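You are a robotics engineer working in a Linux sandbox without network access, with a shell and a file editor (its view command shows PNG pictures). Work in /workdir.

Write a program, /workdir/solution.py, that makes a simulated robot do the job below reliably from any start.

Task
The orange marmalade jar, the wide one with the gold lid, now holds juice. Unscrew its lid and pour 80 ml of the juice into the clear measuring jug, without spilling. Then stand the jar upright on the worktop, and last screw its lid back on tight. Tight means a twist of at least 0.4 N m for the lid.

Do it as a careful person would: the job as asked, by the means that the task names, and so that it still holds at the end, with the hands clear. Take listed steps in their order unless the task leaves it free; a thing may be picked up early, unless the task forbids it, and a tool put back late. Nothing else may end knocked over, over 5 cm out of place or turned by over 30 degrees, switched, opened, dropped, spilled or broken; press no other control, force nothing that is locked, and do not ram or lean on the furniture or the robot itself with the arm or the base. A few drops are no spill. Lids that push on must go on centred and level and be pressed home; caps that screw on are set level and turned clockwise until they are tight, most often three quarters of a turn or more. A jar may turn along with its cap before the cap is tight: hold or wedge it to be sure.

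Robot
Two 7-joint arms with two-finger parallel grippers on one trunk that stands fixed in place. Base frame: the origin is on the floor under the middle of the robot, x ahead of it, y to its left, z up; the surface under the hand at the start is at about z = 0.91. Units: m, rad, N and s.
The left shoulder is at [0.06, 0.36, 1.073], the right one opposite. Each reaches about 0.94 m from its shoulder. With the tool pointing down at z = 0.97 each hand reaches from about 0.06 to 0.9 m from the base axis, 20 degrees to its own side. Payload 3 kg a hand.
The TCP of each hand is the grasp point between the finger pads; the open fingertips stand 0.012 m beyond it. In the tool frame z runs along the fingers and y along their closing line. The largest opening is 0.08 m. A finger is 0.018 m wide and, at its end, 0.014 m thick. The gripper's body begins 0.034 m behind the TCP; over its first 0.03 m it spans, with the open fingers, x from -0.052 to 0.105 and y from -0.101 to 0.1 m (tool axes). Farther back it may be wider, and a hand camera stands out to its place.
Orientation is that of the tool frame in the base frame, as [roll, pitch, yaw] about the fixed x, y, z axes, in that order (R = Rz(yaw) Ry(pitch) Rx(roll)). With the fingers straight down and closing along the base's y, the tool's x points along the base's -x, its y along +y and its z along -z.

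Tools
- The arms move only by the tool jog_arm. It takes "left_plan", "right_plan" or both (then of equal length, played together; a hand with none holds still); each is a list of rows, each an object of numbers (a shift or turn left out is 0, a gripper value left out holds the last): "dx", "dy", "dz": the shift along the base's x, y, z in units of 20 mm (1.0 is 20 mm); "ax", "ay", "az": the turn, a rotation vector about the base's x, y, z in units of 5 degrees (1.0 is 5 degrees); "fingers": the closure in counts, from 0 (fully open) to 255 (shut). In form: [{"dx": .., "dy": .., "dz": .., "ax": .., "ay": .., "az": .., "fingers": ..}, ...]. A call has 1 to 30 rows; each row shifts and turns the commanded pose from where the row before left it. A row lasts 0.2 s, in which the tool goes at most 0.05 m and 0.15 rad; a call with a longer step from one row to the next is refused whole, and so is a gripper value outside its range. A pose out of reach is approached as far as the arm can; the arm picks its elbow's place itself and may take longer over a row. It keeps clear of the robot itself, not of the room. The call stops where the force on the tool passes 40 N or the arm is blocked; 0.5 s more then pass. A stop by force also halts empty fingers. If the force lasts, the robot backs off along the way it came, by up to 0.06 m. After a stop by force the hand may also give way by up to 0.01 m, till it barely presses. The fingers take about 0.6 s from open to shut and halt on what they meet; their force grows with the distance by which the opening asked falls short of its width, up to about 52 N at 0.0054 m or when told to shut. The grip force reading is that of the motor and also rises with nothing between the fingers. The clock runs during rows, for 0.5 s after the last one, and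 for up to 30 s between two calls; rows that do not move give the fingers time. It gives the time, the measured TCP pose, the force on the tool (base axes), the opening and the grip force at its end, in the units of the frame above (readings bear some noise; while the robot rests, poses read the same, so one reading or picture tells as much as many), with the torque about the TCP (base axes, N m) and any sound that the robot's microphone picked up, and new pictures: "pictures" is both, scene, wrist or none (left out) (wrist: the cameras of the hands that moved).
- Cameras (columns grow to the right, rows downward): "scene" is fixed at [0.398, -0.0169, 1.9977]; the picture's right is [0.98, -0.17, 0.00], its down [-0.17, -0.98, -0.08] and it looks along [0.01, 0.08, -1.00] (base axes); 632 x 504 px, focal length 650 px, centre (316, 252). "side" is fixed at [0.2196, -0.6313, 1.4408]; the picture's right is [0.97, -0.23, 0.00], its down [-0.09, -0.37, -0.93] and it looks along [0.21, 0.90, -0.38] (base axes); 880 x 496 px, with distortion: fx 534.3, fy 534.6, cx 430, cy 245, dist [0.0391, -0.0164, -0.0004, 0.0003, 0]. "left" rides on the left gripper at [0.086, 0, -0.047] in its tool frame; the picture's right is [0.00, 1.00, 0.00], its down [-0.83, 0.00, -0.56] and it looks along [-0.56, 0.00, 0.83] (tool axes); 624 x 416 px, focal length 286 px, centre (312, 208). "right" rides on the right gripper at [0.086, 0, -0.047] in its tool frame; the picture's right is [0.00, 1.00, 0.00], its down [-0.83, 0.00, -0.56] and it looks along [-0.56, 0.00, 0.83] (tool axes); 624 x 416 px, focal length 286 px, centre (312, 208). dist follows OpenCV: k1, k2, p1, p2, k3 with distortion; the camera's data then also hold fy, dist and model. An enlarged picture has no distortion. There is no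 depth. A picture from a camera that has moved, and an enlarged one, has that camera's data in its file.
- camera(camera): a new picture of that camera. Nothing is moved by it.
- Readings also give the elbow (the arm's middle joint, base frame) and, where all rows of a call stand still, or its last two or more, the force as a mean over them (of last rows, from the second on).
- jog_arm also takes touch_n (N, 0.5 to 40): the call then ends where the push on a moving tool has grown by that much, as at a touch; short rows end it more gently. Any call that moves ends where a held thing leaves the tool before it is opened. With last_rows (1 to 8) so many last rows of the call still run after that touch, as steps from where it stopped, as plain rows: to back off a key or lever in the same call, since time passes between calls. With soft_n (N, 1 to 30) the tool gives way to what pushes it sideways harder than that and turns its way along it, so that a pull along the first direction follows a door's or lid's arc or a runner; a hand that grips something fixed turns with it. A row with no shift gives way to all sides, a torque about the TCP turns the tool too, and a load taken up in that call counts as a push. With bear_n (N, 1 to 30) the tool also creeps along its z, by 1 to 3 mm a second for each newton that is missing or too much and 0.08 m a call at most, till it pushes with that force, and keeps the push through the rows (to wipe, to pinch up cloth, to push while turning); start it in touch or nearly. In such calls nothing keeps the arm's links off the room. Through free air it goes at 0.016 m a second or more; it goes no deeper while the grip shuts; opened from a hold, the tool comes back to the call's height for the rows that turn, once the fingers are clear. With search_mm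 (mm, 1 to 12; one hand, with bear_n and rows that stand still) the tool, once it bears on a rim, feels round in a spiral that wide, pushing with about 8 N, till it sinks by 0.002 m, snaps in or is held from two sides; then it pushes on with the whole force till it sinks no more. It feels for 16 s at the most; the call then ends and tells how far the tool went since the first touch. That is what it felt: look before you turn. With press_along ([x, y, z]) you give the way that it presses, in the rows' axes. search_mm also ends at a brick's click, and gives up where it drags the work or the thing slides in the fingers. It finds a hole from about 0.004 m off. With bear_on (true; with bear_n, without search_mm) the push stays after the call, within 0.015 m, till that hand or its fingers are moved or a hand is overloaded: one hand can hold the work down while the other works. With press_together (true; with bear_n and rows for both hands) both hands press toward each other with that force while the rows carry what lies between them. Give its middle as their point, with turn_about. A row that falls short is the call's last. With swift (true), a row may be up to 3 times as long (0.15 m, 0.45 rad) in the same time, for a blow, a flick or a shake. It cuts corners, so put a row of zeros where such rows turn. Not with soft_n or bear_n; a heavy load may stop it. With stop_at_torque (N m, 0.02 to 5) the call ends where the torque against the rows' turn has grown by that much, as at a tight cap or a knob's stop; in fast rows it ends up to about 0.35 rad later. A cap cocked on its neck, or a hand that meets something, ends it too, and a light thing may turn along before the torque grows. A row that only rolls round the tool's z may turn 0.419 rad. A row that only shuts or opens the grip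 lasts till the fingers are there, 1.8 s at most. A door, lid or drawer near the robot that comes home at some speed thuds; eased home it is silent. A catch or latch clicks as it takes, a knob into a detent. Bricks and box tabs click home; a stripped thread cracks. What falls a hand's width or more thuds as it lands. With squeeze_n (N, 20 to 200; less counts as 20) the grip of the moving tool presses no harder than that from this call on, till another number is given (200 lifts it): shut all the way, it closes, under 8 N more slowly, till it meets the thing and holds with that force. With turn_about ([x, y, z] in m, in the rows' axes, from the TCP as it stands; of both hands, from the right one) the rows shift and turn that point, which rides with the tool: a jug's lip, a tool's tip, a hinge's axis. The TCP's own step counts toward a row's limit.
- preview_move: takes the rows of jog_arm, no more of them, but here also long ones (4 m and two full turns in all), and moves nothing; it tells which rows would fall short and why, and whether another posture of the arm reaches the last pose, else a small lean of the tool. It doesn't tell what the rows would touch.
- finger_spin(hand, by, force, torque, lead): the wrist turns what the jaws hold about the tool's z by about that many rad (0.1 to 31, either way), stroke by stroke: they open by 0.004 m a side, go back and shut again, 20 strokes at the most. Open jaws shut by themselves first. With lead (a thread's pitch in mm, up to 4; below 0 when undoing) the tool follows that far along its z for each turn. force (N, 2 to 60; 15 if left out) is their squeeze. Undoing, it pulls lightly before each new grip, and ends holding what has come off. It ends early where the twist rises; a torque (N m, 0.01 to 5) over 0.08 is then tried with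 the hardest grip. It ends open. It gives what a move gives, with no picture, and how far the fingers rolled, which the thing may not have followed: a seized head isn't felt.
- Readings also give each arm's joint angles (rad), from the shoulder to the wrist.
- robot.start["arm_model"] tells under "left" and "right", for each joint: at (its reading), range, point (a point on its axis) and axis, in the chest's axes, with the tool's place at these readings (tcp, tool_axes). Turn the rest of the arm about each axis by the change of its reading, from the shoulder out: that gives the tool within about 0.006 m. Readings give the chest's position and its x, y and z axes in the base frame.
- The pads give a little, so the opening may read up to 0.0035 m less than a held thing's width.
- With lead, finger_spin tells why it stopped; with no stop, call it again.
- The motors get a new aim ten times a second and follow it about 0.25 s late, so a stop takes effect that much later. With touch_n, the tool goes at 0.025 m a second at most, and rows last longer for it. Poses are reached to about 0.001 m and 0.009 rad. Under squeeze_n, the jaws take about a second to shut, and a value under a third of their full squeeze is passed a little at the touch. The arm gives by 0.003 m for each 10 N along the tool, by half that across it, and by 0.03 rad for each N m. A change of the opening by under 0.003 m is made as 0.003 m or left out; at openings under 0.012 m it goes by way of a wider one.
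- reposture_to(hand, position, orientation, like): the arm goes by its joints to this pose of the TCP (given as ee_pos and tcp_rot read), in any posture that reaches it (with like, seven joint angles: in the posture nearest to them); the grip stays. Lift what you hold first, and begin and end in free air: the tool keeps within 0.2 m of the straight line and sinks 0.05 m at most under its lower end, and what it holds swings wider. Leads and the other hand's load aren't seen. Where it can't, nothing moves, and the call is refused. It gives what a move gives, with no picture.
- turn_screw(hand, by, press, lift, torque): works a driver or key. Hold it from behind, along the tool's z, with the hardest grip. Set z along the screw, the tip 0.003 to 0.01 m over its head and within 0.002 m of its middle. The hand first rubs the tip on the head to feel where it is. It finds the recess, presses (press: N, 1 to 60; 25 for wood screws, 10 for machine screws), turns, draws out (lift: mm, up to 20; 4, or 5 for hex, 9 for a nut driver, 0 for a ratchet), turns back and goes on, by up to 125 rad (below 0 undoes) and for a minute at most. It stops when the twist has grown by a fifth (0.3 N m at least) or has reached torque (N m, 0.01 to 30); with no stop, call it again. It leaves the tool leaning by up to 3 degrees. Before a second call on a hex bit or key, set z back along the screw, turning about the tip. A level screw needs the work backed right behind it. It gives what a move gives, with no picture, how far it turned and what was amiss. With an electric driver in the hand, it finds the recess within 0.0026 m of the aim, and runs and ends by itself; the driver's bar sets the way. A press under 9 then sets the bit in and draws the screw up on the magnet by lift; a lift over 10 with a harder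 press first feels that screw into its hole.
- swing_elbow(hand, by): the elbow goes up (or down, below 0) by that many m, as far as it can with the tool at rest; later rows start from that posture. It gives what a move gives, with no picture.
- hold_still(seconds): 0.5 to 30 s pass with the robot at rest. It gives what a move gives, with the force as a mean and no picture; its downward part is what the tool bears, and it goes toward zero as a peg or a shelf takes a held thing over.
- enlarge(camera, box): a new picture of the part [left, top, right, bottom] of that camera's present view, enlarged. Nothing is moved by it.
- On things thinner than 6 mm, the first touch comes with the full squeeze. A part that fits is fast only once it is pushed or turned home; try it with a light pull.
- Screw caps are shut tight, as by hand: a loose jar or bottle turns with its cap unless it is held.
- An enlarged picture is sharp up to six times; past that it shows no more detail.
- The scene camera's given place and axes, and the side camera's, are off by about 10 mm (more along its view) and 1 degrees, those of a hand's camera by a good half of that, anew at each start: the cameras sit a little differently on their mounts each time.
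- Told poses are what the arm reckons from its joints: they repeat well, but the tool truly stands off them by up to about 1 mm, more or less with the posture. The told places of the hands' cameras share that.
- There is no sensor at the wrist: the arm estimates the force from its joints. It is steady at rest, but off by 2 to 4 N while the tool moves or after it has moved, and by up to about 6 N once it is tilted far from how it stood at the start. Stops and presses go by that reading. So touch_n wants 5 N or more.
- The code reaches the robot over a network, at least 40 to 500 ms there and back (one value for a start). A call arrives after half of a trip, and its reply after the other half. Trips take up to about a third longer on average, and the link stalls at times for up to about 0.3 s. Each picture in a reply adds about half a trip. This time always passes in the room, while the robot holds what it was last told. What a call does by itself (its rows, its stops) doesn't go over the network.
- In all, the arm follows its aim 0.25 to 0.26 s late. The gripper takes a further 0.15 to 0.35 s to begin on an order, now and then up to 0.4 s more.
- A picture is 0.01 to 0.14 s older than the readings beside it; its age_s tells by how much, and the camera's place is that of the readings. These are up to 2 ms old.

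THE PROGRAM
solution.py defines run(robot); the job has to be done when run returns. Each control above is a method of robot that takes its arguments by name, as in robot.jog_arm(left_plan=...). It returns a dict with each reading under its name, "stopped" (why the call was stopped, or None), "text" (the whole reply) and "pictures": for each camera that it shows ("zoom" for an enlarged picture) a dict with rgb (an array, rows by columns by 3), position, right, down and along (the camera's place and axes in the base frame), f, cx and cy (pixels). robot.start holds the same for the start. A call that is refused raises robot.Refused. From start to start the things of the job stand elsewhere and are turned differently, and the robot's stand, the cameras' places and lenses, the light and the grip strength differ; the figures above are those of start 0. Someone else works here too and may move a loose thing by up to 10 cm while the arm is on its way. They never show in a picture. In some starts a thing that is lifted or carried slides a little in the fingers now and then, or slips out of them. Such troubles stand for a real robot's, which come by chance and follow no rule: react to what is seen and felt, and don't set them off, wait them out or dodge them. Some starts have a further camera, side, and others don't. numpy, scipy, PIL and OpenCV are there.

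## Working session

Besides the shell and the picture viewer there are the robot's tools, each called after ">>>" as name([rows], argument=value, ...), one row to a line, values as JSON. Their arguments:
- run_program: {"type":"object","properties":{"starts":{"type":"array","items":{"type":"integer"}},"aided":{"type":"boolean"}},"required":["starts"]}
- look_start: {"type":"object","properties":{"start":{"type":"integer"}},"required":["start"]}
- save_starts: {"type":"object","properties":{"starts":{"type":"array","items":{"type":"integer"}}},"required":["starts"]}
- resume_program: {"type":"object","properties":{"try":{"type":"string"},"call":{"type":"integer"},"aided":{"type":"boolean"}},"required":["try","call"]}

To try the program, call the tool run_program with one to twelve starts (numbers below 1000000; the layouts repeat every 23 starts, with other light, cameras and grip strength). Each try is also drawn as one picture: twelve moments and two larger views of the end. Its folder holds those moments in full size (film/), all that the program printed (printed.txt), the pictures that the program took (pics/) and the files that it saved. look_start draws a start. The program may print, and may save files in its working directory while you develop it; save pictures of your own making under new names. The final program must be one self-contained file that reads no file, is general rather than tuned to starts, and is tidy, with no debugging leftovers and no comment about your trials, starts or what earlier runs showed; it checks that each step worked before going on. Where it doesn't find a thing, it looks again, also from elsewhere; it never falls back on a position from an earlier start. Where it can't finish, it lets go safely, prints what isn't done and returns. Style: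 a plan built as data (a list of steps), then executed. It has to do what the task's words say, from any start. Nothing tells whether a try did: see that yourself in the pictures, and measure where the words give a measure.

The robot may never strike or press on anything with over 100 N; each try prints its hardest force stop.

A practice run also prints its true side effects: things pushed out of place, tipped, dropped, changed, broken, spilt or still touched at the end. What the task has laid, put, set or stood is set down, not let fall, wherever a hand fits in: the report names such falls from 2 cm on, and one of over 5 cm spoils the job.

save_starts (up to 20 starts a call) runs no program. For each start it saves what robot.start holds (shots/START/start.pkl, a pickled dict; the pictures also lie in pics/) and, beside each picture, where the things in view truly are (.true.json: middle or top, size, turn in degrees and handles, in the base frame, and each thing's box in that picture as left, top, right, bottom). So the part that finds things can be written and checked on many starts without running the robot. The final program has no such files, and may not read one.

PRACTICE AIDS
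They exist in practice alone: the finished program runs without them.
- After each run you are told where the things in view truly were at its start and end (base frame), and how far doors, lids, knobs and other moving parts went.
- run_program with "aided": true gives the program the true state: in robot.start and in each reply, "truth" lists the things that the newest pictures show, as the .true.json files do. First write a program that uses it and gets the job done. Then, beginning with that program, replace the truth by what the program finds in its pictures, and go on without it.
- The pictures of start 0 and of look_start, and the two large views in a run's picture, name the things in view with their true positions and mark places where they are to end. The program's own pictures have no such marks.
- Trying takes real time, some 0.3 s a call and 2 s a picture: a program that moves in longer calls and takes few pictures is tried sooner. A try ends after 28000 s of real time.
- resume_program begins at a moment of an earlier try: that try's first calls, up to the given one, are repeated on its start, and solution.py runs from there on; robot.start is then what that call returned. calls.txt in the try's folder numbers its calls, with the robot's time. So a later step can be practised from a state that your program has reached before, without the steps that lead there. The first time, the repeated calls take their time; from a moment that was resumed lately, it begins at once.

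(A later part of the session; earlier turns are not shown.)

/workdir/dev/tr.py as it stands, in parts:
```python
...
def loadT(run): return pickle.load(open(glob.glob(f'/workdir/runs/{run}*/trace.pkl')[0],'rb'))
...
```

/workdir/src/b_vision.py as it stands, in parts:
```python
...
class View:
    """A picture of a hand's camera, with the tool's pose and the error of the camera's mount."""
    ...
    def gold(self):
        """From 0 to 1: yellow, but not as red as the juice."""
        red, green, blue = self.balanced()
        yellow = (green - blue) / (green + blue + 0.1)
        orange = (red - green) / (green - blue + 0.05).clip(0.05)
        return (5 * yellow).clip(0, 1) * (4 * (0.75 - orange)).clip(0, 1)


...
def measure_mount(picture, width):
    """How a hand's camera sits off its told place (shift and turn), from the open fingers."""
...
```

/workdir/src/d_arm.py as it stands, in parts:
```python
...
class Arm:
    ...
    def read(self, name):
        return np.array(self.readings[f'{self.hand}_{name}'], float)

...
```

```bash
cd /workdir; cat src/b_vision.py
```

```text
# ---------------------------------------------------------------- pictures

CAMERA_AT = np.array([0.086, 0.0, -0.0473])
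CAMERA_AXES = Rotation.from_matrix([[0, -0.827, -0.562], [1, 0, 0], [0, -0.562, 0.827]]).as_matrix()
CELL = 0.002
CELLS = np.dstack(np.meshgrid(np.arange(0.1, 0.9, CELL), np.arange(-0.6, 0.8, CELL), indexing='ij'))


class View:
    """A picture of a hand's camera, with the tool's pose and the error of the camera's mount."""

    def __init__(self, picture, tcp, tool, mount):
        self.rgb = picture['rgb'].astype(np.float32)
        self.grey = np.log(self.rgb.mean(axis=2) + 8)
        self.f, self.centre = picture['f'], np.array([picture['cx'], picture['cy']]) - 0.5
        self.tcp, self.tool = tcp, tool
        self.set_mount(mount)

    def set_mount(self, mount):
        self.place = self.tcp + self.tool @ (CAMERA_AT + CAMERA_AXES @ mount[:3])
        self.axes = self.tool @ CAMERA_AXES @ turned(mount[3:])

    def project(self, points):
        seen = (points - self.place) @ self.axes
        return self.f * seen[..., :2] / np.maximum(seen[..., 2:], 1e-3) + self.centre

    def chart(self, image, height):
        """An image of this view as a map of the level at that height."""
        return sample(image, self.project(above(CELLS, height)))

    def balanced(self):
        """Red, green and blue, with the colour cast of the pale surfaces taken out."""
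        pixels = self.rgb[::4, ::4].reshape(-1, 3)
        pale = (pixels.min(axis=1) > 0.7 * pixels.max(axis=1)) & (pixels[:, 1] >= np.median(pixels[:, 1]))
        white = np.median(pixels[pale], axis=0) if pale.any() else np.full(3, 128.0)
        return np.moveaxis(self.rgb / white, 2, 0).astype(np.float32)

    def gold(self):
        """From 0 to 1: yellow, but not as red as the juice."""
        red, green, blue = self.balanced()
        yellow = (green - blue) / (green + blue + 0.1)
        orange = (red - green) / (green - blue + 0.05).clip(0.05)
        return (5 * yellow).clip(0, 1) * (4 * (0.75 - orange)).clip(0, 1)


def sample(image, pixels):
    """An image's values at an (n x m) array of places; nan outside it."""
    places = np.clip(pixels, -1e4, 1e4).astype(np.float32)
    return cv2.remap(image, places, None, cv2.INTER_LINEAR, borderValue=(np.nan,) * 3)


def blurred(image, sigma):
    return cv2.GaussianBlur(image, (0, 0), sigma)


def fit_edges(image, outline, guess, spread, reaches, least):
    """Fit the numbers of a shape so that its outline lies on the image's edges.

    outline(numbers) gives pixels and the normals along which the image rises there. spread tells
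    how far the numbers may stray from the guess, reaches how far to look in each round (pixels).
    Returns the numbers and the share of the outline that lies on an edge.
    """
    numbers = guess = np.array(guess, float)
    image = blurred(image, 0.8)
    for reach in reaches:
        pixels, normals = outline(numbers)
        steps = np.arange(-reach - 1, reach + 1.1, 0.5)
        lines = sample(image, pixels[:, None] + steps[:, None] * normals[:, None])
        slope, steps = np.nan_to_num(lines[:, 2:] - lines[:, :-2]), steps[1:-1]
        best = (slope * (1 - 0.5 * (steps / (reach + 1)) ** 2))[:, 1:-1].argmax(axis=1) + 1
        before, peak, after = (slope[np.arange(len(best)), best + k] for k in (-1, 0, 1))
        fine = 0.25 * np.clip((after - before) / np.maximum(2 * peak - before - after, 1e-9), -2, 2)
        edges, seen = pixels + (steps[best] + fine)[:, None] * normals, peak > least

        def misses(trial):
            return ((outline(trial)[0] - edges) * normals).sum(axis=1)

        def cost(trial):
            miss, soft = misses(trial)[seen], 0.25 * reach
            return np.r_[np.sign(miss) * soft * np.sqrt(np.log1p((miss / soft) ** 2)), (trial - guess) / spread]

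        numbers = least_squares(cost, numbers, x_scale=spread, max_nfev=15).x
    return numbers, np.mean(seen & (abs(misses(numbers)) < 0.6 * reach))


def pad_edges(width):
    """Points on the edges of the dark finger pads, the edges' directions, and the ways out."""
    side, tip, root, outer, inner, back = 0.00866, 0.012, -0.00354, 0.00926, -0.00011, 0.00802
    edges = np.array([
        [(side, 0.002, tip), (side, outer - 0.002, tip), (0, 0, 1)],
        [(side, outer, tip - 0.003), (side, outer, root + 0.004), (0, 1, 0)],
        [(side - 0.002, back, root), (0.003 - side, back, root), (0, 1, 0)],
        [(-side, outer - 0.002, root), (-side, 0.002, root), (-1, 0, 0)],
        [(-side, inner, root + 0.001), (-side, inner, root + 0.007), (0, -1, 0)]])
    start, end, out = np.repeat(edges, 8, axis=0).transpose(1, 0, 2)
    points = start + np.tile(np.linspace(0, 1, 8), 5)[:, None] * (end - start) + [0, width / 2, 0]
    return [np.vstack([part, part * [1, -1, 1]]) for part in (points, end - start, out)]


def measure_mount(picture, width):
    """How a hand's camera sits off its told place (shift and turn), from the open fingers."""
    view = View(picture, np.zeros(3), np.eye(3), np.zeros(6))
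    points, along, out = pad_edges(width)

    def outline(mount):
        view.set_mount(mount)
        pixels = view.project(points)
        normals = (view.project(points + 0.01 * along) - pixels)[:, ::-1] * [1, -1]
        side = np.sign(((view.project(points + 1e-4 * out) - pixels) * normals).sum(axis=1))
        return pixels, normals * (side / length(normals))[:, None]

    normals = outline(np.zeros(6))[1]
    slopes = np.dstack(np.gradient(blurred(view.grey, 1.8))[::-1])
    across, deep = np.arange(-0.014, 0.0141, 0.001), np.arange(-0.02, 0.0201, 0.001)
    shifts = np.stack(np.meshgrid(across, across, deep), -1).reshape(-1, 3)
    scores = [np.nan_to_num((sample(slopes, view.project(points - (part @ CAMERA_AXES.T)[:, None]))
                             * normals).sum(axis=2)).clip(-0.03, 0.08).mean(axis=1)
              for part in np.array_split(shifts, 4)]
    guess = np.r_[shifts[np.concatenate(scores).argmax()], 0, 0, 0]
    return fit_edges(view.grey, outline, guess, np.repeat([0.01, 0.004], 3), (4, 3, 2), 0.04)


def inward_normals(pixels):
    """The unit normals of a closed convex curve, towards its inside."""
    normals = (np.roll(pixels, -1, 0) - np.roll(pixels, 1, 0))[:, ::-1] * [1, -1]
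    side = np.sign(((pixels.mean(axis=0) - pixels) * normals).sum(axis=1))
    return normals * (side / np.maximum(length(normals), 1e-9))[:, None]


def lid_outline(view, top, axes=np.eye(3)):
    """The silhouette of the lid with the middle of its top there."""
    rings = np.array([view.project(top + ring(*size) @ axes.T) for size in LID_RINGS])
    normals = inward_normals(rings[0])
    return rings[(rings * normals).sum(axis=2).argmin(axis=0), np.arange(len(normals))], normals


def disc(radius):
    steps = np.arange(-round(radius / CELL), round(radius / CELL) + 1) * CELL
    return (np.hypot(*np.meshgrid(steps, steps)) <= radius).astype(np.float32)


def best_cell(scores):
    index = np.unravel_index(scores.argmax(), scores.shape)
    return CELLS[index], scores[index]


def find_lid(view, height, near=None, within=0.15):
    """The spot of the gold lid whose top is at that height, with its score; or None."""
    gold = view.gold()
    chart = np.nan_to_num(view.chart(gold, height - 0.004))
    inner, middle, outer = (cv2.filter2D(chart, -1, disc(r) / disc(r).sum()) for r in (0.028, 0.036, 0.046))
    scores = inner - (outer * 0.046 ** 2 - middle * 0.036 ** 2) / (0.046 ** 2 - 0.036 ** 2)
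    if near is not None:
        scores[length(CELLS - near[:2]) > within] = 0
    spot, score = best_cell(scores)
    reach = max(4.0, 0.004 * view.f / length(above(spot, height) - view.place))
    spot, share = fit_edges(gold, lambda xy: lid_outline(view, above(xy, height)), spot, np.full(2, 0.01),
                            (reach, 3, 2), 0.06)
    return (spot, score) if score > 0.78 and share > 0.45 else None


def ring_scores(chart, radius):
    """For each cell, how clearly a lone circular edge of that radius runs round it."""
    dx, dy = np.gradient(chart)
    power = dx * dx + dy * dy
    if np.isnan(power).all():
        return np.zeros_like(chart)
    scale = np.sqrt(cv2.dilate(np.nan_to_num(power), np.ones((9, 9))) + 20 * np.nanmedian(power) + 1e-9)
    dx, dy = np.nan_to_num(dx) / scale, np.nan_to_num(dy) / scale
    total = 0
    for way in heading(np.arange(64) * math.pi / 32)[:, :2].astype(np.float32):
        edge = (abs(dx * way[0] + dy * way[1]) - 2.5 * abs(dy * way[0] - dx * way[1])).clip(0, 0.5)
        on, beside = ([np.roll(edge, np.round((radius / CELL + off) * way).astype(int), (0, 1)) for off in pair]
                      for pair in ((-0.5, 0.5), (-4, 4)))
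        total += np.maximum(*on) - 0.5 * sum(beside)
    return cv2.dilate(total / 32, np.ones((3, 3)))


def jug_scores(view):
    """For each cell, how clearly the view shows the jug's rim and foot round it."""
    grey = blurred(view.grey, 0.8)
    return (ring_scores(view.chart(grey, JUG_HEIGHT - 0.001), JUG_RIM)
            + 0.5 * ring_scores(view.chart(grey, 0.002), JUG_FOOT))


def bare_cells(view):
    """The cells where the view shows the bare worktop: its largest smooth, pale stretch."""
    red, green, blue = (np.log(blurred(part, 1.2) + 0.05) for part in view.balanced())
    rough = np.hypot(*np.gradient(green))
    smooth = (rough < max(0.012, 3.5 * np.median(rough))) & (abs(red - blue) < 0.2) & (green > -0.7)
    smooth = ndimage.binary_opening(smooth, iterations=3)
    labels = ndimage.label(view.chart(smooth.astype(np.float32), 0.0) > 0.5)[0]
    largest = labels == np.bincount(labels[labels > 0], minlength=2).argmax()
    return ndimage.binary_closing(largest, iterations=3)
```

```bash
cd /workdir; cat src/c_plan.py; cat src/d_arm.py
```

```text
# ---------------------------------------------------------------- arms and room

HOLD_HEIGHT, HOLD_DEPTH = 0.057, 0.004   # the holder's TCP over the worktop, and short of the jar's axis
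ENTRY_BACK, CARRY_UP = 0.06, 0.17
LID_GRIP = 0.001                         # the lid hand's TCP over the lid's top
STROKE = math.radians(90)                # in a longer one the lid hand would meet the holder's camera
HOLD_POSTURE = np.array([-0.05, 0.15, 0.55, 2.1, -1.7, 1.55, -0.9])
HOLDER_REST = above([0.30, 0.36], 0.59), down_tool(0.0)
OPENER_REST = above([0.38, -0.48], 0.39), down_tool(math.pi / 2)
HAND_BALLS = np.array(
    [(0, y, -0.066, 0.034) for y in (-0.07, -0.035, 0, 0.035, 0.07)]
    + [(0, y, z, 0.014) for y in (-0.05, 0.05) for z in (-0.02, 0.0)]
    + [(-0.033, 0, -0.07, 0.02), (0.06, 0, -0.068, 0.012), (0.09, 0, -0.055, 0.018)])


class Chain:
    """An arm's kinematics, from the model that the robot gives. Postures come in batches (n x 7)."""

    def __init__(self, start, hand):
        model = start['arm_model'][hand]
        axes, origin = np.array(start['chest axes']).T, np.array(start['chest position'])
        self.at = np.array(model['at'])
        self.low, self.high = np.array(model['range']).T
        self.point = np.array(model['point']) @ axes.T + origin
        self.axis = np.array(model['axis']) @ axes.T
        self.axis /= length(self.axis)[:, None]
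        self.tcp = axes @ model['tcp'] + origin
        self.tool = Rotation.from_matrix(axes @ np.array(model['tool_axes']).T).as_matrix()

    def bearing(self, spot):
        """The direction from the shoulder to a spot."""
        return np.arctan2(spot[..., 1] - self.point[0, 1], spot[..., 0] - self.point[0, 0])

    def forward(self, joints):
        """The TCP, the tool's axes, and a point and the direction of each joint's axis."""
        count = len(joints)
        turn, shift = np.tile(np.eye(3), (count, 1, 1)), np.zeros((count, 3))
        points, axes = np.empty((count, 7, 3)), np.empty((count, 7, 3))
        for j in range(7):
            points[:, j], axes[:, j] = turn @ self.point[j] + shift, turn @ self.axis[j]
            turn = turn @ turned(np.outer(joints[:, j] - self.at[j], self.axis[j]))
            shift = points[:, j] - turn @ self.point[j]
        return turn @ self.tcp + shift, turn @ self.tool, points, axes

    def solve(self, joints, tcp, tool):
        """The postures that the arm takes from these to reach the poses, and their joints' least leeway."""
        for _ in range(40):
            now, axes_now, points, axes = self.forward(joints)
            miss = np.hstack([tcp - now, 0.3 * turn_between(axes_now, tool)])
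            size = length(miss)
            if size.max() < 1e-3:
                break
            moves = np.concatenate([np.cross(axes, now[:, None] - points), 0.3 * axes], 2)
            miss *= np.minimum(1, 0.1 / (size + 1e-9))[:, None]
            pull = np.linalg.solve(moves.transpose(0, 2, 1) @ moves + 2e-4 * np.eye(6), miss[..., None])
            joints = np.clip(joints + (moves @ pull)[..., 0], self.low, self.high)
        leeway = np.minimum(joints - self.low, self.high - joints).min(axis=1)
        return joints, np.where(size < 3e-3, leeway, -1.0)

    def balls(self, joints):
        """Balls (x, y, z, radius) that cover the arm's links, and those that cover its hand."""
        tcp, tool, points, axes = self.forward(joints)
        shoulder, upper, elbow, wrist, flange = (points[:, j] for j in (0, 2, 3, 4, 6))
        fore = axes[:, 4] * np.sign(axes[0, 4] @ (elbow[0] - wrist[0]))
        bulge, along = axes[:, 5], tool[:, :, 2]
        links = [(shoulder + share * (upper - shoulder), 0.07) for share in (0.35, 0.7)]
        links += [(shoulder + side * axes[:, 1], 0.065) for side in (-0.07, 0, 0.07)] + [(shoulder - 0.12 * UP, 0.08)]
        links += [(elbow + side * axes[:, 3], 0.065) for side in (-0.05, 0.05)]
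        links += [(wrist + back * fore + out * bulge, radius) for back, out, radius in
                  ((0.33, 0, 0.065), (0.24, 0, 0.06), (0.16, 0.05, 0.045), (0.08, 0.08, 0.045),
                   (0, 0.07, 0.06), (0, 0, 0.055))]
        links += [(flange - back * along, 0.05) for back in (0.115, 0.07, 0.025)]
        links = np.stack([np.c_[centre, np.full(len(tcp), radius)] for centre, radius in links], 1)
        hand = np.tile(HAND_BALLS, (len(tcp), 1, 1))
        hand[..., :3] = tcp[:, None] + HAND_BALLS[:, :3] @ tool.transpose(0, 2, 1)
        return links, hand


def gap_between(first, second):
    apart = length(first[:, :, None, :3] - second[:, None, :, :3])
    return (apart - first[:, :, None, 3] - second[:, None, :, 3]).min(axis=(1, 2))


def holding(spot, yaw, back=0.0, up=0.0):
    """The holder's pose for a jar at a spot."""
    return above(spot, HOLD_HEIGHT + up) - (HOLD_DEPTH + back) * heading(yaw), level_tool(yaw)


def stroke_tool(yaw, share):
    """The lid hand's axes, facing a holder with that yaw, at a share of an anticlockwise stroke."""
    return down_tool(yaw + math.pi + (share - 0.5) * STROKE)


def pouring(jug, yaw, tilt, lip, back=0.0, up=0.0):
    """The holder's pose with the jar's lip (in tool axes) over the jug, and its foot just above the rim."""
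    tool = level_tool(yaw, tilt)
    foot = JAR_HEIGHT * max(math.cos(tilt), 0) + 0.008 * math.sin(tilt)
    return above(jug, JUG_HEIGHT + 0.012 + foot + up) - back * heading(yaw) - tool @ lip, tool


class Room:
    """What is free on and over the worktop."""

    def __init__(self, bare, jar, jug):
        self.jug = jug
        xs, ys = CELLS[:, 0, 0], CELLS[0, :, 1]
        self.edge = xs[int(np.median(bare.argmax(axis=0)[bare.any(axis=0)]))]
        last = len(ys) - 1 - bare[:, ::-1].argmax(axis=1)
        self.wall = max(ys[int(np.percentile(last[bare.any(axis=1)], 60))], jug[1] + JUG_RIM) + 0.01
        free = bare | (CELLS[..., 0] < self.edge + 0.012)
        free |= (length(CELLS - jar) < JAR_RADIUS + 0.025) | (length(CELLS - jug) < JUG_WITH_HANDLE)
        self.clutter = ndimage.distance_transform_edt(~ndimage.binary_opening(~free, iterations=2)) * CELL

    def from_clutter(self, spots):
        index = np.moveaxis((spots[..., :2] - CELLS[0, 0]) / CELL, -1, 0)
        return ndimage.map_coordinates(self.clutter, index, order=1, mode='nearest')

    def footing(self, spots):
        """How far the worktop is clear round these spots."""
        return np.min([self.from_clutter(spots), spots[..., 0] - self.edge,
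                       length(spots - self.jug) - JUG_WITH_HANDLE], axis=0)

    def clear_way(self, start, ends, radius):
        """Whether a thing can go low over the worktop, straight from a spot to each of the ends."""
        way = start + np.linspace(0, 1, 25)[:, None, None] * (ends - start)
        gaps = np.minimum(self.from_clutter(way), length(way - self.jug) - JUG_WITH_HANDLE) - radius
        return (gaps > np.minimum(gaps[0] - 0.002, 0.02)).all(axis=0)

    def gap(self, balls):
        """The least gap between each set of balls and the things on the worktop or the wall."""
        height = balls[..., 2] - WORKTOP
        from_jug = (length(balls[..., :2] - self.jug) - JUG_WITH_HANDLE).clip(0)
        gaps = np.min([np.hypot(self.from_clutter(balls), (height - CLUTTER_HEIGHT).clip(0)),
                       np.hypot(from_jug, (height - JUG_HEIGHT).clip(0)), self.wall - balls[..., 1]], axis=0)
        return (gaps - balls[..., 3]).min(axis=-1)

    def ease(self, chain, joints, poses, other=None):
        """Follow the poses from a posture: the postures, and how safe they are (1 is ample, 0 touches)."""
        postures, ease = [], np.inf
        for tcp, tool in poses:
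            joints, leeway = chain.solve(joints, tcp, tool)
            links, hand = chain.balls(joints)
            ease = np.minimum(ease, np.minimum(leeway / 0.25, self.gap(np.hstack([links, hand])) / 0.03))
            if other is not None:
                apart = np.minimum(gap_between(links, np.hstack(other)), gap_between(hand, other[0]))
                ease = np.minimum(ease, apart / 0.02)
            postures.append(joints)
        return postures, ease


def spots_round(centre, reach, step):
    offsets = np.arange(-round(reach / step), round(reach / step) + 1) * step
    return centre + np.dstack(np.meshgrid(offsets, offsets)).reshape(-1, 2)


def plan_station(room, holder, opener, spots, cost):
    """The best of the spots for working on the jar: the spot, the holder's yaw, its posture over it, the ease."""
    skews = np.radians([43, 50, 57, 64, 72, 82, 95])
    spots, cost, skew = np.repeat(spots, len(skews), 0), np.repeat(cost, len(skews)), np.tile(skews, len(spots))
    yaw = holder.bearing(spots) + skew
    seed = HOLD_POSTURE - np.outer(holder.bearing(spots), np.eye(7)[0])
    resting = opener.solve(opener.at[None], *OPENER_REST)[0]
    entry = [holding(spots, yaw, *way) for way in ((ENTRY_BACK, CARRY_UP), (ENTRY_BACK, 0), (0, 0))]
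    postures, ease = room.ease(holder, seed, entry, opener.balls(resting))
    strokes = [(above(spots, SHUT_HEIGHT + LID_GRIP), stroke_tool(yaw, share)) for share in (0, 0.5, 1)]
    _, opening = room.ease(opener, np.tile(resting, (len(yaw), 1)), strokes, holder.balls(postures[-1]))
    ease = np.min([ease, opening, (room.footing(spots) - JAR_RADIUS) / 0.025], axis=0)
    best = (ease.clip(None, 1) + 0.05 * ease.clip(0, 2) - cost - 0.1 * abs(skew - skews[3])).argmax()
    return spots[best], yaw[best], postures[0][best], ease[best]


# ---------------------------------------------------------------- driving an arm

def eased(count):
    """Shares of a way, starting and ending softly."""
    return (1 - np.cos(np.arange(1, count + 1) * math.pi / count)) / 2


class Arm:
    """One arm with its gripper and camera. Both arms share the newest readings."""

    def __init__(self, robot, readings, hand):
        self.robot, self.readings, self.hand = robot, readings, hand
        self.chain = Chain(robot.start, hand)
        self.home = self.joints
        self.mount = np.zeros(6)
        self.other = None

    tcp = property(lambda self: self.read('ee_pos'))
    tool = property(lambda self: Rotation.from_euler('xyz', self.read('tcp_rot')).as_matrix())
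    joints = property(lambda self: self.read('joint angles'))
    width = property(lambda self: float(self.read('grip_width')))
    force = property(lambda self: self.read('ft_force'))
    twist = property(lambda self: self.read('ft_torque')[2])

    def read(self, name):
        return np.array(self.readings[f'{self.hand}_{name}'], float)

    def call(self, name, **arguments):
        reply = getattr(self.robot, name)(**arguments)
        self.readings.update(reply)
        return reply

    def jog(self, rows, **options):
        """Play rows; returns why they were stopped, or None."""
        for first in range(0, len(rows), 30):
            stopped = self.call('jog_arm', **{f'{self.hand}_plan': rows[first:first + 30]}, **options)['stopped']
            if stopped:
                return stopped
        return None

    def follow(self, poses, **options):
        """Pass through poses, one for each row; returns why it was stopped, or None."""
        rows, (tcp, tool) = [], (self.tcp, self.tool)
        for next_tcp, next_tool in poses:
            steps = np.r_[(next_tcp - tcp) / 0.02, np.degrees(turn_between(tool, next_tool)) / 5]
            rows.append(dict(zip(('dx', 'dy', 'dz', 'ax', 'ay', 'az'), steps.tolist())))
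            tcp, tool = next_tcp, next_tool
        return self.jog(rows, **options)

    def glide(self, tcp, tool=None, pace=1.0, **options):
        """Go straight to a pose; returns why it was stopped, or None."""
        shift = tcp - self.tcp
        turn = np.zeros(3) if tool is None else turn_between(self.tool, tool)
        count = math.ceil(max(length(shift) / 0.027, length(turn) / 0.085, 1e-6) / pace) + 1
        return self.follow([(self.tcp + share * shift, turned(share * turn) @ self.tool)
                            for share in eased(count)], **options)

    def go(self, tcp, tool=None, pace=1.0, **options):
        """Go straight to a pose, and make sure of being there."""
        tool = self.tool if tool is None else tool
        shares = eased(8)[:, None]
        way = self.tcp + shares * (tcp - self.tcp), turned(shares * turn_between(self.tool, tool)) @ self.tool
        self.keep_apart(self.chain.solve(np.tile(self.joints, (8, 1)), *way)[0])
        self.confirm(self.glide(tcp, tool, pace, **options), tcp, tool)

    def balls(self):
        return self.chain.balls(self.joints[None])

    def keep_apart(self, postures):
        if gap_between(np.hstack(self.chain.balls(postures)), np.hstack(self.other.balls())).min() < -0.008:
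            raise Trouble(f'the {self.hand} arm would meet the other one')

    def confirm(self, stopped, tcp, tool):
        if stopped or length(self.tcp - tcp) > 0.005 or length(turn_between(self.tool, tool)) > 0.04:
            raise Trouble(f'the {self.hand} hand did not get to {np.round(tcp, 3)} ({stopped or "out of reach"})')

    def swing(self, posture):
        """Go to the pose of a far posture, along the curve that the joints would take."""
        count = math.ceil(abs(posture - self.joints).max() / 0.05) + 1
        postures = self.joints + eased(count)[:, None] * (posture - self.joints)
        self.keep_apart(postures)
        tcps, tools = self.chain.forward(postures)[:2]
        self.confirm(self.follow(zip(tcps, tools)), tcps[-1], tools[-1])

    def grip(self, counts):
        self.jog([{'fingers': counts}])
        return self.width

    def look(self, box=None):
        if box is None:
            picture = self.call('camera', camera=self.hand)['pictures'][self.hand]
        else:
            picture = self.call('enlarge', camera=self.hand, box=box)['pictures']['zoom']
        return View(picture, self.tcp, self.tool, self.mount)

    def calibrate(self):
        """Measure the camera's mount from the open fingers."""
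        picture = self.robot.start['pictures'].get(self.hand)
        for _ in range(3):
            picture = picture or self.call('camera', camera=self.hand)['pictures'][self.hand]
            self.mount, share = measure_mount(picture, self.width)
            if share > 0.55:
                return
            picture = None
            self.go(self.tcp - [0.0, 0.0, 0.02], turned(0.3 * UP) @ self.tool)
        raise Trouble(f'the {self.hand} camera does not show its fingers')
```

```bash
cd /workdir; cat src/e_job.py; cat src/f_run.py; cat dev/x3.py; cat dev/build.sh; cat dev/trace.py; cat dev/tr.py
```

```text
# ---------------------------------------------------------------- the job

OPEN, AJAR, SHUT = 0, 20, 255
SURVEYS = [([0.29, 0.27], [0.29, -0.09]), ([0.37, 0.37], [0.37, 0.0]),   # places of the left and right camera
           ([0.42, 0.12], [0.40, -0.26]), ([0.25, 0.33], [0.48, -0.08])]
SURVEY_HEIGHT, SURVEY_LEAN = 0.51, math.radians(14)
RISE_PER_STROKE = 0.0011


class Job:
    def __init__(self, robot):
        readings = dict(robot.start)
        self.holder, self.opener = Arm(robot, readings, 'left'), Arm(robot, readings, 'right')
        self.holder.other, self.opener.other = self.opener, self.holder

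    def calibrate(self):
        self.holder.calibrate()
        self.opener.calibrate()

    def survey(self):
        """Find the jar, the jug and the free worktop, looking from more places till they are clear."""
        tool = down_tool(0.0, SURVEY_LEAN)
        bare, lids, rings = False, [], []
        for places in SURVEYS:
            moves = list(zip((self.holder, self.opener), above(places, SURVEY_HEIGHT) - tool @ CAMERA_AT))
            for arm, tcp in sorted(moves, key=lambda move: -abs(move[1][1] - move[0].other.tcp[1])):
                arm.go(tcp, tool)
            for view in (self.holder.look(), self.opener.look()):
                bare |= bare_cells(view)
                lids.append(find_lid(view, SHUT_HEIGHT))
                rings.append(jug_scores(view))
            if len(lids) < 4 or not any(lids):
                continue
            self.jar = max(filter(None, lids), key=lambda lid: lid[1])[0]
            scores = np.sort(rings, axis=0)[-2:].mean(axis=0) * (length(CELLS - self.jar) > JAR_RADIUS + JUG_FOOT)
            jug, score = best_cell(scores)
            rival = scores[length(CELLS - jug) > 0.04].max()
            print('survey', self.jar, jug, score, rival)
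            if score > 1.35 * rival:
                self.room = Room(bare, self.jar, jug)
                return
        raise Trouble('the jug was not found' if any(lids) else 'the jar was not found')

    def choose_station(self):
        spots = spots_round(np.array([0.42, -0.06]), 0.3, 0.03)
        spots = np.vstack([self.jar, spots[(self.room.footing(spots) > JAR_RADIUS + 0.02) & (spots[:, 0] < 0.56)]])
        way = length(spots - self.jar)
        cost = way + 0.2 * (way > 0) + 0.3 * ~self.room.clear_way(self.jar, spots, JAR_RADIUS)
        self.station, self.yaw, self.posture, ease = plan_station(
            self.room, self.holder.chain, self.opener.chain, spots, cost)
        print('station', self.station, np.degrees(self.yaw), ease)
        if ease < 0.2:
            raise Trouble('there is no room to work on the jar')

    def top_yaw(self, stops):
        """The lid hand's best yaw for working from above at these points."""
        yaws = self.opener.chain.bearing(stops[0]) + np.radians(np.arange(-80, 81, 10))
        poses = [(np.tile(stop, (len(yaws), 1)), down_tool(yaws)) for stop in stops]
        ease = self.room.ease(self.opener.chain, np.tile(self.opener.joints, (len(yaws), 1)), poses)[1]
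        return yaws[(ease.clip(None, 1.5) - 0.1 * abs(yaws - yaws.mean() + 0.4)).argmax()]

    def take_lid(self, spot, height, tool):
        """Home in on the lid from above and grip it. Returns its spot."""
        for lift in (0.14, 0.04):
            self.opener.go(above(spot, height + lift), tool)
            found = find_lid(self.opener.look(), height, spot)
            if found is None:
                raise Trouble('the lid is not there')
            spot = found[0]
        self.opener.go(above(spot, height + 0.025), tool)
        self.opener.go(above(spot, height + LID_GRIP), tool, touch_n=10)
        if not 0.056 < self.opener.grip(SHUT) < 0.063:
            raise Trouble('the lid is not in the fingers')
        return spot

    def set_down(self, arm, tcp):
        """Lower what the arm holds till it stands, expecting that with the TCP there."""
        arm.go(tcp + 0.012 * UP, pace=0.5)
        stopped = arm.glide(tcp - 0.006 * UP, pace=0.1, touch_n=6)
        print('set down', stopped, arm.tcp - tcp, arm.force)

    def make_room(self):
        """Carry the shut jar by its lid to the station, if it does not stand there."""
        self.choose_station()
        if length(self.station - self.jar) < 1e-6:
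            return
        lift = 0.02 if self.room.clear_way(self.jar, self.station[None], JAR_RADIUS)[0] else JUG_HEIGHT + 0.02
        stops = above(np.linspace(self.jar, self.station, 5), SHUT_HEIGHT + LID_GRIP)
        self.holder.go(*HOLDER_REST)
        self.take_lid(self.jar, SHUT_HEIGHT, down_tool(self.top_yaw(stops)))
        self.opener.go(self.opener.tcp + lift * UP, pace=0.5)
        self.opener.go(stops[-1] + lift * UP, pace=0.6)
        self.set_down(self.opener, stops[-1])
        self.opener.grip(OPEN)
        self.opener.go(stops[-1] + 0.05 * UP)
        self.jar = find_lid(self.opener.look(), SHUT_HEIGHT, self.station)[0]
        self.opener.go(stops[-1] + 0.2 * UP)

    def hold_jar(self):
        self.opener.go(*OPENER_REST)
        self.holder.swing(self.posture)
        print('swung', self.holder.joints - self.posture)
        for up in (0.06, 0.0):
            found = find_lid(self.holder.look(), SHUT_HEIGHT, self.jar)
            print('seen', found)
            self.jar = found[0]
            self.holder.go(*holding(self.jar, self.yaw, ENTRY_BACK, up))
        view = self.holder.look()
        top, share = fit_edges(view.gold(), lambda top: lid_outline(view, top), above(self.jar, SHUT_HEIGHT),
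                               np.array([0.01, 0.01, 0.002]), (10, 5, 3), 0.06)
        print('close', top, share)
        self.jar = top[:2]
        self.holder.go(*holding(self.jar, self.yaw, 0.045))
        self.holder.go(*holding(self.jar, self.yaw), pace=0.4)
        if not 0.067 < self.holder.grip(SHUT) < 0.074:
            raise Trouble('the jar is not in the fingers')
        self.holder.look()

    def unscrew(self):
        arm = self.opener
        arm.go(above(self.jar, 0.33), stroke_tool(self.yaw, 0))
        self.axis = self.take_lid(self.jar, SHUT_HEIGHT, stroke_tool(self.yaw, 0))
        arm.look()
        for stroke in range(10):
            tcp = arm.tcp
            stopped = arm.follow([(tcp + share * RISE_PER_STROKE * UP, stroke_tool(self.yaw, share))
                                  for share in eased(17)])
            print('stroke', stopped, arm.tcp, arm.force, self.holder.twist)
            tcp = arm.tcp
            if stroke >= 2:
                arm.jog([{'dz': 0.05}] * 3)
                print('pull', arm.tcp - tcp, arm.force)
                if arm.tcp[2] - tcp[2] > 0.0017:
                    arm.look()
                    arm.go(tcp + 0.025 * UP, touch_n=8)
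                    return
                arm.jog([{'dz': -0.15}])
            arm.grip(AJAR)
            arm.go(above(self.axis, tcp[2] - WORKTOP), stroke_tool(self.yaw, 0))
            arm.grip(SHUT)
        raise Trouble('the lid does not come off')

    def lay_lid_down(self):
        arm = self.opener
        self.holder.look()
        spots = spots_round(self.jar - [0, 0.2], 0.21, 0.03)
        spots = spots[(self.room.footing(spots) > 0.05) & (length(spots - self.jar) > 0.12)]
        yaws = np.radians([90, 120, 150, 180])
        spots, yaws = np.repeat(spots, len(yaws), 0), np.tile(yaws, len(spots))
        links, hand = self.holder.chain.balls(self.holder.joints[None])
        held = np.hstack([links, hand, [[[*above(self.jar, 0.06), 0.06]]]])
        poses = [(above(spots, LID_HEIGHT + lift), down_tool(yaws)) for lift in (0.14, 0.0)]
        ease = self.room.ease(arm.chain, np.tile(arm.joints, (len(yaws), 1)), poses, (held, held))[1]
        best = (ease.clip(None, 1.2) - length(spots - self.jar)).argmax()
        self.lid, self.lid_yaw = spots[best], yaws[best]
        print('park', self.lid, self.lid_yaw, ease[best])
        arm.go(above(self.axis, 0.19))
        arm.go(above(self.lid, 0.19), down_tool(self.lid_yaw))
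        self.set_down(arm, above(self.lid, LID_HEIGHT + LID_GRIP))
        arm.grip(OPEN)
        arm.go(above(self.lid, 0.25))
        arm.go(*OPENER_REST)


def run(robot):
    job = Job(robot)
    for step in STEPS:
        print('==', step, job.holder.readings['t'])
        try:
            getattr(job, step)()
        except Trouble as e:
            if step != 'make_room': raise
            print('TROUBLE', e); job.opener.grip(OPEN); job.opener.go(job.opener.tcp + 0.15 * UP)
            job.jar = find_lid(job.opener.look(), SHUT_HEIGHT, job.jar)[0]
            getattr(job, step)()
STEPS=['calibrate','survey','make_room','hold_jar','unscrew','lay_lid_down','pour_test']
def pour_test(self):
    H=self.holder; jug=self.room.jug; lip=np.array([0.046,0,0.031]); rad=math.radians
    BOX=[190,160,434,416]
    side=H.robot.start['pictures']['side']; c=np.array([side['right'],side['down'],side['along']])@(above(jug,0.035)-side['position']); u=side['cx']+side['f']*c[0]/c[2]; v=side['cy']+side['f']*c[1]/c[2]
    def shots(tag):
        print('shot',tag); H.look(); H.look(BOX)
    shots('table')
    H.go(H.tcp+CARRY_UP*UP,pace=0.5)
    yaw=H.chain.bearing(jug)+rad(70)
    H.go(*pouring(jug,yaw,0,lip,0.05,0.05),pace=0.4); H.call('hold_still',seconds=2); shots(0)
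    def tilt(a,b,rate,pa=(0,0),pb=(0,0)):
        n=max(3,math.ceil(abs(b-a)/rate*5))
        st=H.follow([pouring(jug,yaw,rad(a+(b-a)*s),lip,*(np.array(pa)*(1-s)+np.array(pb)*s)) for s in eased(n)]); assert not st,st
    tilt(0,20,15,(0.05,0.05),(0.05,0.05)); shots(20)
    tilt(20,35,15,(0.05,0.05),(0.04,0.05)); shots(35)
    tilt(35,45,15,(0.04,0.05),(0,0)); now=45; shots(45)
    for th in (64,70,75,80,84,88):
        tilt(now,th-12,15); tilt(th-12,th,5); H.call('hold_still',seconds=4); print('poured',th); H.look()
        tilt(th,45,20); H.call('hold_still',seconds=2); shots(45)
        tilt(45,30,15); now=30; H.call('hold_still',seconds=2); shots(30)
        H.call('enlarge',camera='side',box=[int(u-66),int(v-40),int(u+66),int(v+40)])
    tilt(30,0,15); shots(0)
Job.pour_test=pour_test
#!/bin/bash
# usage: build.sh LOUD extra.py...
cd /workdir; L=$1; shift
cat src/[a-e]_*.py "$@" src/f_run.py dev/trace.py > solution.py; echo "_LOUD=$L" >> solution.py; python3 -m py_compile solution.py

import pickle as _pk, traceback as _tb
np.set_printoptions(precision=4, suppress=True, linewidth=170)
class _Traced:
    def __init__(s, r): s._r=r; s.start=r.start; s.Refused=r.Refused; s.log=[('start',{},r.start)]; s.seen={}
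    def __getattr__(s, n):
        def f(**k):
            o=getattr(s._r,n)(**k); s.log.append((n,k,o))
            return o
        return f
_run=run
def run(robot):
    global print
    import builtins
    t=_Traced(robot); lines=[]
    def print(*a):
        lines.append('[%d] '%(len(t.log)-1)+' '.join(('%.4g'%x if isinstance(x,(float,np.floating)) else str(x)) for x in a))
        if _LOUD: builtins.print(lines[-1])
    try: _run(t)
    except Exception: lines.append(_tb.format_exc()); builtins.print(lines[-1].strip().split("\n")[-1][:200])
    open('log.txt','w').write('\n'.join(lines)+'\n')
    _pk.dump(t.log,open('trace.pkl','wb'))
import pickle,sys,glob
import numpy as np
np.set_printoptions(precision=4,suppress=True,linewidth=200)
def loadT(run): return pickle.load(open(glob.glob(f'/workdir/runs/{run}*/trace.pkl')[0],'rb'))
def things(o):
    out=[]
    for t in o.get('truth') or []:
        n='jar' if t['name']=='orange marmalade jar' else 'jug' if 'jug' in t['name'] else 'lid' if t['name']=='lid' and t['size'][0]>0.05 else None
        if n: out.append('%s %s y%d t%d'%(n,t['centre'],t['yaw'],t['tilt']))
    return '; '.join(out)
if __name__=='__main__':
    T=loadT(sys.argv[1]); a,b=int(sys.argv[2]),int(sys.argv[3])
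    for i,(n,k,o) in list(enumerate(T))[a:b+1]:
        if n in('camera','enlarge'): print(i,n,k['camera'],things(o)); continue
        h='left' if 'left_plan' in k or k.get('hand')=='left' or n=='hold_still' else 'right'
        print(i,n[:4],h[0],len(k.get(h+'_plan',[])),o['t'],o[h+'_ee_pos'],'F',o[h+'_ft_force'],'Tz',o[h+'_ft_torque'][2],'w',o[h+'_grip_width'],o[h+'_grasp_force'],(o['stopped'] or '')[:70],[l for l in o['text'].split('\n') if 'sound' in l or 'heard' in l] or '')
```

```bash
cd /workdir; cat runs/017_start5/log.txt | head -40; cd dev; python3 tr.py 017 0 30 | cut -c1-200; ls ../runs/017_start5/pics
```

```text
[0] == calibrate 0
[0] == survey 0
[8] survey [ 0.479  -0.1467] [0.426 0.076] 0.7222 0.3145
[8] == make_room 9.5
[8] station [ 0.39 -0.18] -8.575 1.147
[13] TROUBLE the lid is not there
[16] station [ 0.39 -0.18] -8.575 1.147
Traceback (most recent call last):
  File "solution.py", line 743, in run
    getattr(job, step)()
    ~~~~~~~~~~~~~~~~~~^^
  File "solution.py", line 639, in make_room
    self.take_lid(self.jar, SHUT_HEIGHT, down_tool(self.top_yaw(stops)))
    ~~~~~~~~~~~~~^^^^^^^^^^^^^^^^^^^^^^^^^^^^^^^^^^^^^^^^^^^^^^^^^^^^^^^
  File "solution.py", line 617, in take_lid
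    raise Trouble('the lid is not there')
<run_path>.Trouble: the lid is not there

During handling of the above exception, another exception occurred:

Traceback (most recent call last):
  File "solution.py", line 767, in run
    try: _run(t)
         ~~~~^^^
  File "solution.py", line 748, in run
    getattr(job, step)()
    ~~~~~~~~~~~~~~~~~~^^
  File "solution.py", line 639, in make_room
    self.take_lid(self.jar, SHUT_HEIGHT, down_tool(self.top_yaw(stops)))
    ~~~~~~~~~~~~~^^^^^^^^^^^^^^^^^^^^^^^^^^^^^^^^^^^^^^^^^^^^^^^^^^^^^^^
  File "solution.py", line 617, in take_lid
    raise Trouble('the lid is not there')
<run_path>.Trouble: the lid is not there

0 star r 0 0.0 [0.5846, -0.2373, 1.2967] F [0.0, 0.0, 0.0] Tz 0.0 w 0.0799 0.0  
1 jog_ l 7 2.4 [0.3618, 0.2701, 1.3536] F [-1.2, 0.7, -0.7] Tz 0.06 w 0.0799 0.1  
2 jog_ r 12 5.4 [0.3621, -0.09, 1.3529] F [0.8, 0.0, -0.2] Tz -0.08 w 0.0799 0.1  
3 camera left jar [0.477, -0.148, 0.961] y-93 t0; jug [0.437, 0.065, 0.982] y-39 t0; lid [0.477, -0.148, 1.009] y-93 t0
4 camera right jar [0.477, -0.148, 0.961] y-93 t0; jug [0.437, 0.065, 0.982] y-39 t0; lid [0.477, -0.148, 1.009] y-93 t0
5 jog_ l 6 7.7 [0.442, 0.3703, 1.3535] F [-2.7, 0.2, -1.0] Tz -0.01 w 0.0799 0.1  
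6 jog_ r 6 9.5 [0.4421, 0.0001, 1.3532] F [0.1, -0.4, 0.1] Tz 0.07 w 0.0799 0.0  
7 camera left jar [0.477, -0.148, 0.961] y-93 t0; jug [0.437, 0.065, 0.982] y-39 t0; lid [0.477, -0.148, 1.009] y-93 t0
8 camera right jar [0.477, -0.148, 0.961] y-93 t0; jug [0.437, 0.065, 0.982] y-39 t0; lid [0.477, -0.148, 1.009] y-93 t0
9 jog_ l 9 13.0 [0.3001, 0.3594, 1.4997] F [-0.3, 0.7, -1.3] Tz -0.28 w 0.0799 0.1  
10 jog_ r 11 15.8 [0.4786, -0.1466, 1.1562] F [-0.2, -0.6, 2.2] Tz -0.02 w 0.0799 0.0  
11 camera right jar [0.477, -0.148, 0.961] y-93 t0; jug [0.437, 0.065, 0.982] y-39 t0; lid [0.477, -0.148, 1.009] y-93 t0
12 jog_ r 5 17.6 [0.4784, -0.1484, 1.0556] F [-0.9, 0.2, 0.3] Tz 0.08 w 0.0799 0.0  
13 camera right jar [0.477, -0.148, 0.961] y-93 t0; jug [0.437, 0.065, 0.982] y-39 t0; lid [0.477, -0.148, 1.009] y-93 t0
14 jog_ r 1 18.6 [0.4783, -0.1485, 1.0559] F [-0.7, 0.7, 0.1] Tz 0.08 w 0.0799 0.1  
15 jog_ r 7 20.5 [0.4774, -0.1492, 1.2059] F [0.3, -0.1, -0.7] Tz -0.05 w 0.0799 0.1  
16 camera right jar [0.477, -0.148, 0.961] y-93 t0; jug [0.437, 0.065, 0.982] y-39 t0; lid [0.477, -0.148, 1.009] y-93 t0
17 jog_ l 2 22.1 [0.2997, 0.3601, 1.5005] F [-0.4, 1.4, 0.7] Tz 0.0 w 0.0799 0.0  
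18 jog_ r 3 23.4 [0.4783, -0.1484, 1.1559] F [-0.7, 0.2, -0.1] Tz -0.04 w 0.0799 0.0  
19 camera right jar [0.477, -0.148, 0.961] y-93 t0; jug [0.437, 0.065, 0.982] y-39 t0; lid [0.477, -0.148, 1.009] y-93 t0
20 jog_ r 5 25.1 [0.478, -0.1486, 1.0563] F [0.0, -0.8, 0.1] Tz -0.04 w 0.0799 0.1  
21 camera right jar [0.477, -0.148, 0.961] y-93 t0; jug [0.437, 0.065, 0.982] y-39 t0; lid [0.477, -0.148, 1.009] y-93 t0
000_left.json
000_left.png
000_right.json
000_right.png
000_scene.json
000_scene.png
000_side.json
000_side.png
004_left.json
004_left.png
005_right.json
005_right.png
008_left.json
008_left.png
009_right.json
009_right.png
013_right.json
013_right.png
015_right.json
015_right.png
019_right.json
019_right.png
022_right.json
022_right.png
025_right.json
025_right.png
```

View /workdir/runs/017_start5/pics/015_right.png

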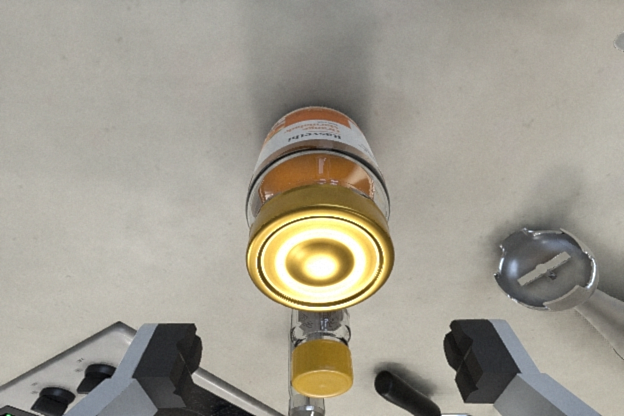

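```bash
cd /workdir/dev; cat load.py; cat t9.py; cat mont.py; cat > common.py <<'EOF'
import sys,glob
src=''.join(open(f).read() for f in sorted(glob.glob('/workdir/src/[a-e]_*.py')))
exec(compile(src,'src','exec'))
from tr import loadT
np.set_printoptions(precision=4,suppress=True,linewidth=200)
def views(run):
    """yield (index, hand, View, reply) for all hand-camera pictures in a trace"""
    T=loadT(run); rd=dict(T[0][2]); 
    mount={h:measure_mount(rd['pictures'][h],rd[h+'_grip_width'])[0] for h in('left','right')}
    out={}
    for i,(n,k,o) in enumerate(T):
        rd.update(o)
        if n in('camera','enlarge') and k['camera'] in mount:
            h=k['camera']; p=o['pictures'][h if n=='camera' else 'zoom']
            v=View(p,np.array(rd[h+'_ee_pos']),Rotation.from_euler('xyz',rd[h+'_tcp_rot']).as_matrix(),mount[h]); v.hand=h; v.reply=o; v.rd=dict(rd)
            out[i]=v
    return out
def truth(o,name):
    for t in o.get('truth') or []:
        if name=='jar' and t['name']=='orange marmalade jar' or name=='jug' and 'jug' in t['name'] or name=='lid' and t['name']=='lid' and t['size'][0]>0.05: return t
def save(name,img): cv2.imwrite(name,np.clip(img,0,255).astype(np.uint8)[...,::-1] if img.ndim==3 else np.clip(img,0,255).astype(np.uint8))
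EOF
cat > t13.py <<'EOF'
from common import *
V=views('017')
v=V[13]; g=v.gold()
filled=ndimage.binary_fill_holes(g>0.5)
save('/tmp/a.png',np.hstack([g*255,filled*255.]))
EOF
python3 t13.py
```

```text
import glob,pickle
def load(pat):
    out={}
    for f in sorted(glob.glob(pat)):
        out[f.split('/')[-2]]=pickle.load(open(f,'rb'))
    return out
exec(open('load.py').read())
exec(open('../src/a_head.py').read()+open('../src/b_vision.py').read())
np.set_printoptions(precision=2,suppress=True,linewidth=170)
ims=[]
for k,ds in load('../runs/010_*/data.pkl').items():
    M={h:measure_mount([d for d in ds if d['hand']==h][0]['pic'],0.0801) for h in ('left','right')}
    tr=[t for d in ds for t in d['truth']]; J=np.array([t for t in tr if 'marm' in t['name']][0]['centre'][:2])
    line=[];B=[]
    for d in ds[2:]:
        v=View(d['pic'],d['pos'],d['R'],M[d['hand']][0])
        s,sc,sh=find_lid(v,SHUT_HEIGHT)
        e=1000*(s-J); line.append('%5.1f %5.1f %.2f %.2f|'%(*e,sc,sh))
        if d['tag']=='survey': B.append(bare_cells(v))
    print(k[9:].ljust(2),'%.2f %.2f'%(M['left'][1],M['right'][1]),*line)
    ims.append(cv2.resize(np.dstack([B[0],B[1],B[0]|B[1]]).astype(np.uint8)*255,None,fx=0.7,fy=0.7))
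cv2.imwrite('/tmp/m.png',np.vstack([np.hstack(ims[i:i+3]) for i in range(0,12,3)]))
import sys
from PIL import Image, ImageDraw
def mont(files,out,cols=3,w=600):
    ims=[]
    for f in files:
        im=Image.open(f).convert('RGB'); im=im.resize((w,int(w*im.height/im.width)),Image.LANCZOS)
        ImageDraw.Draw(im).text((4,4),'/'.join(f.split('/')[-3:]),fill=(255,0,0)); ims.append(im)
    h=max(i.height for i in ims); rows=(len(ims)+cols-1)//cols
    M=Image.new('RGB',(w*cols,h*rows))
    for i,im in enumerate(ims): M.paste(im,((i%cols)*w,(i//cols)*h))
    M.save(out)
if __name__=='__main__':
    mont(sys.argv[3:],'/tmp/m.png',int(sys.argv[1]),int(sys.argv[2]))
```

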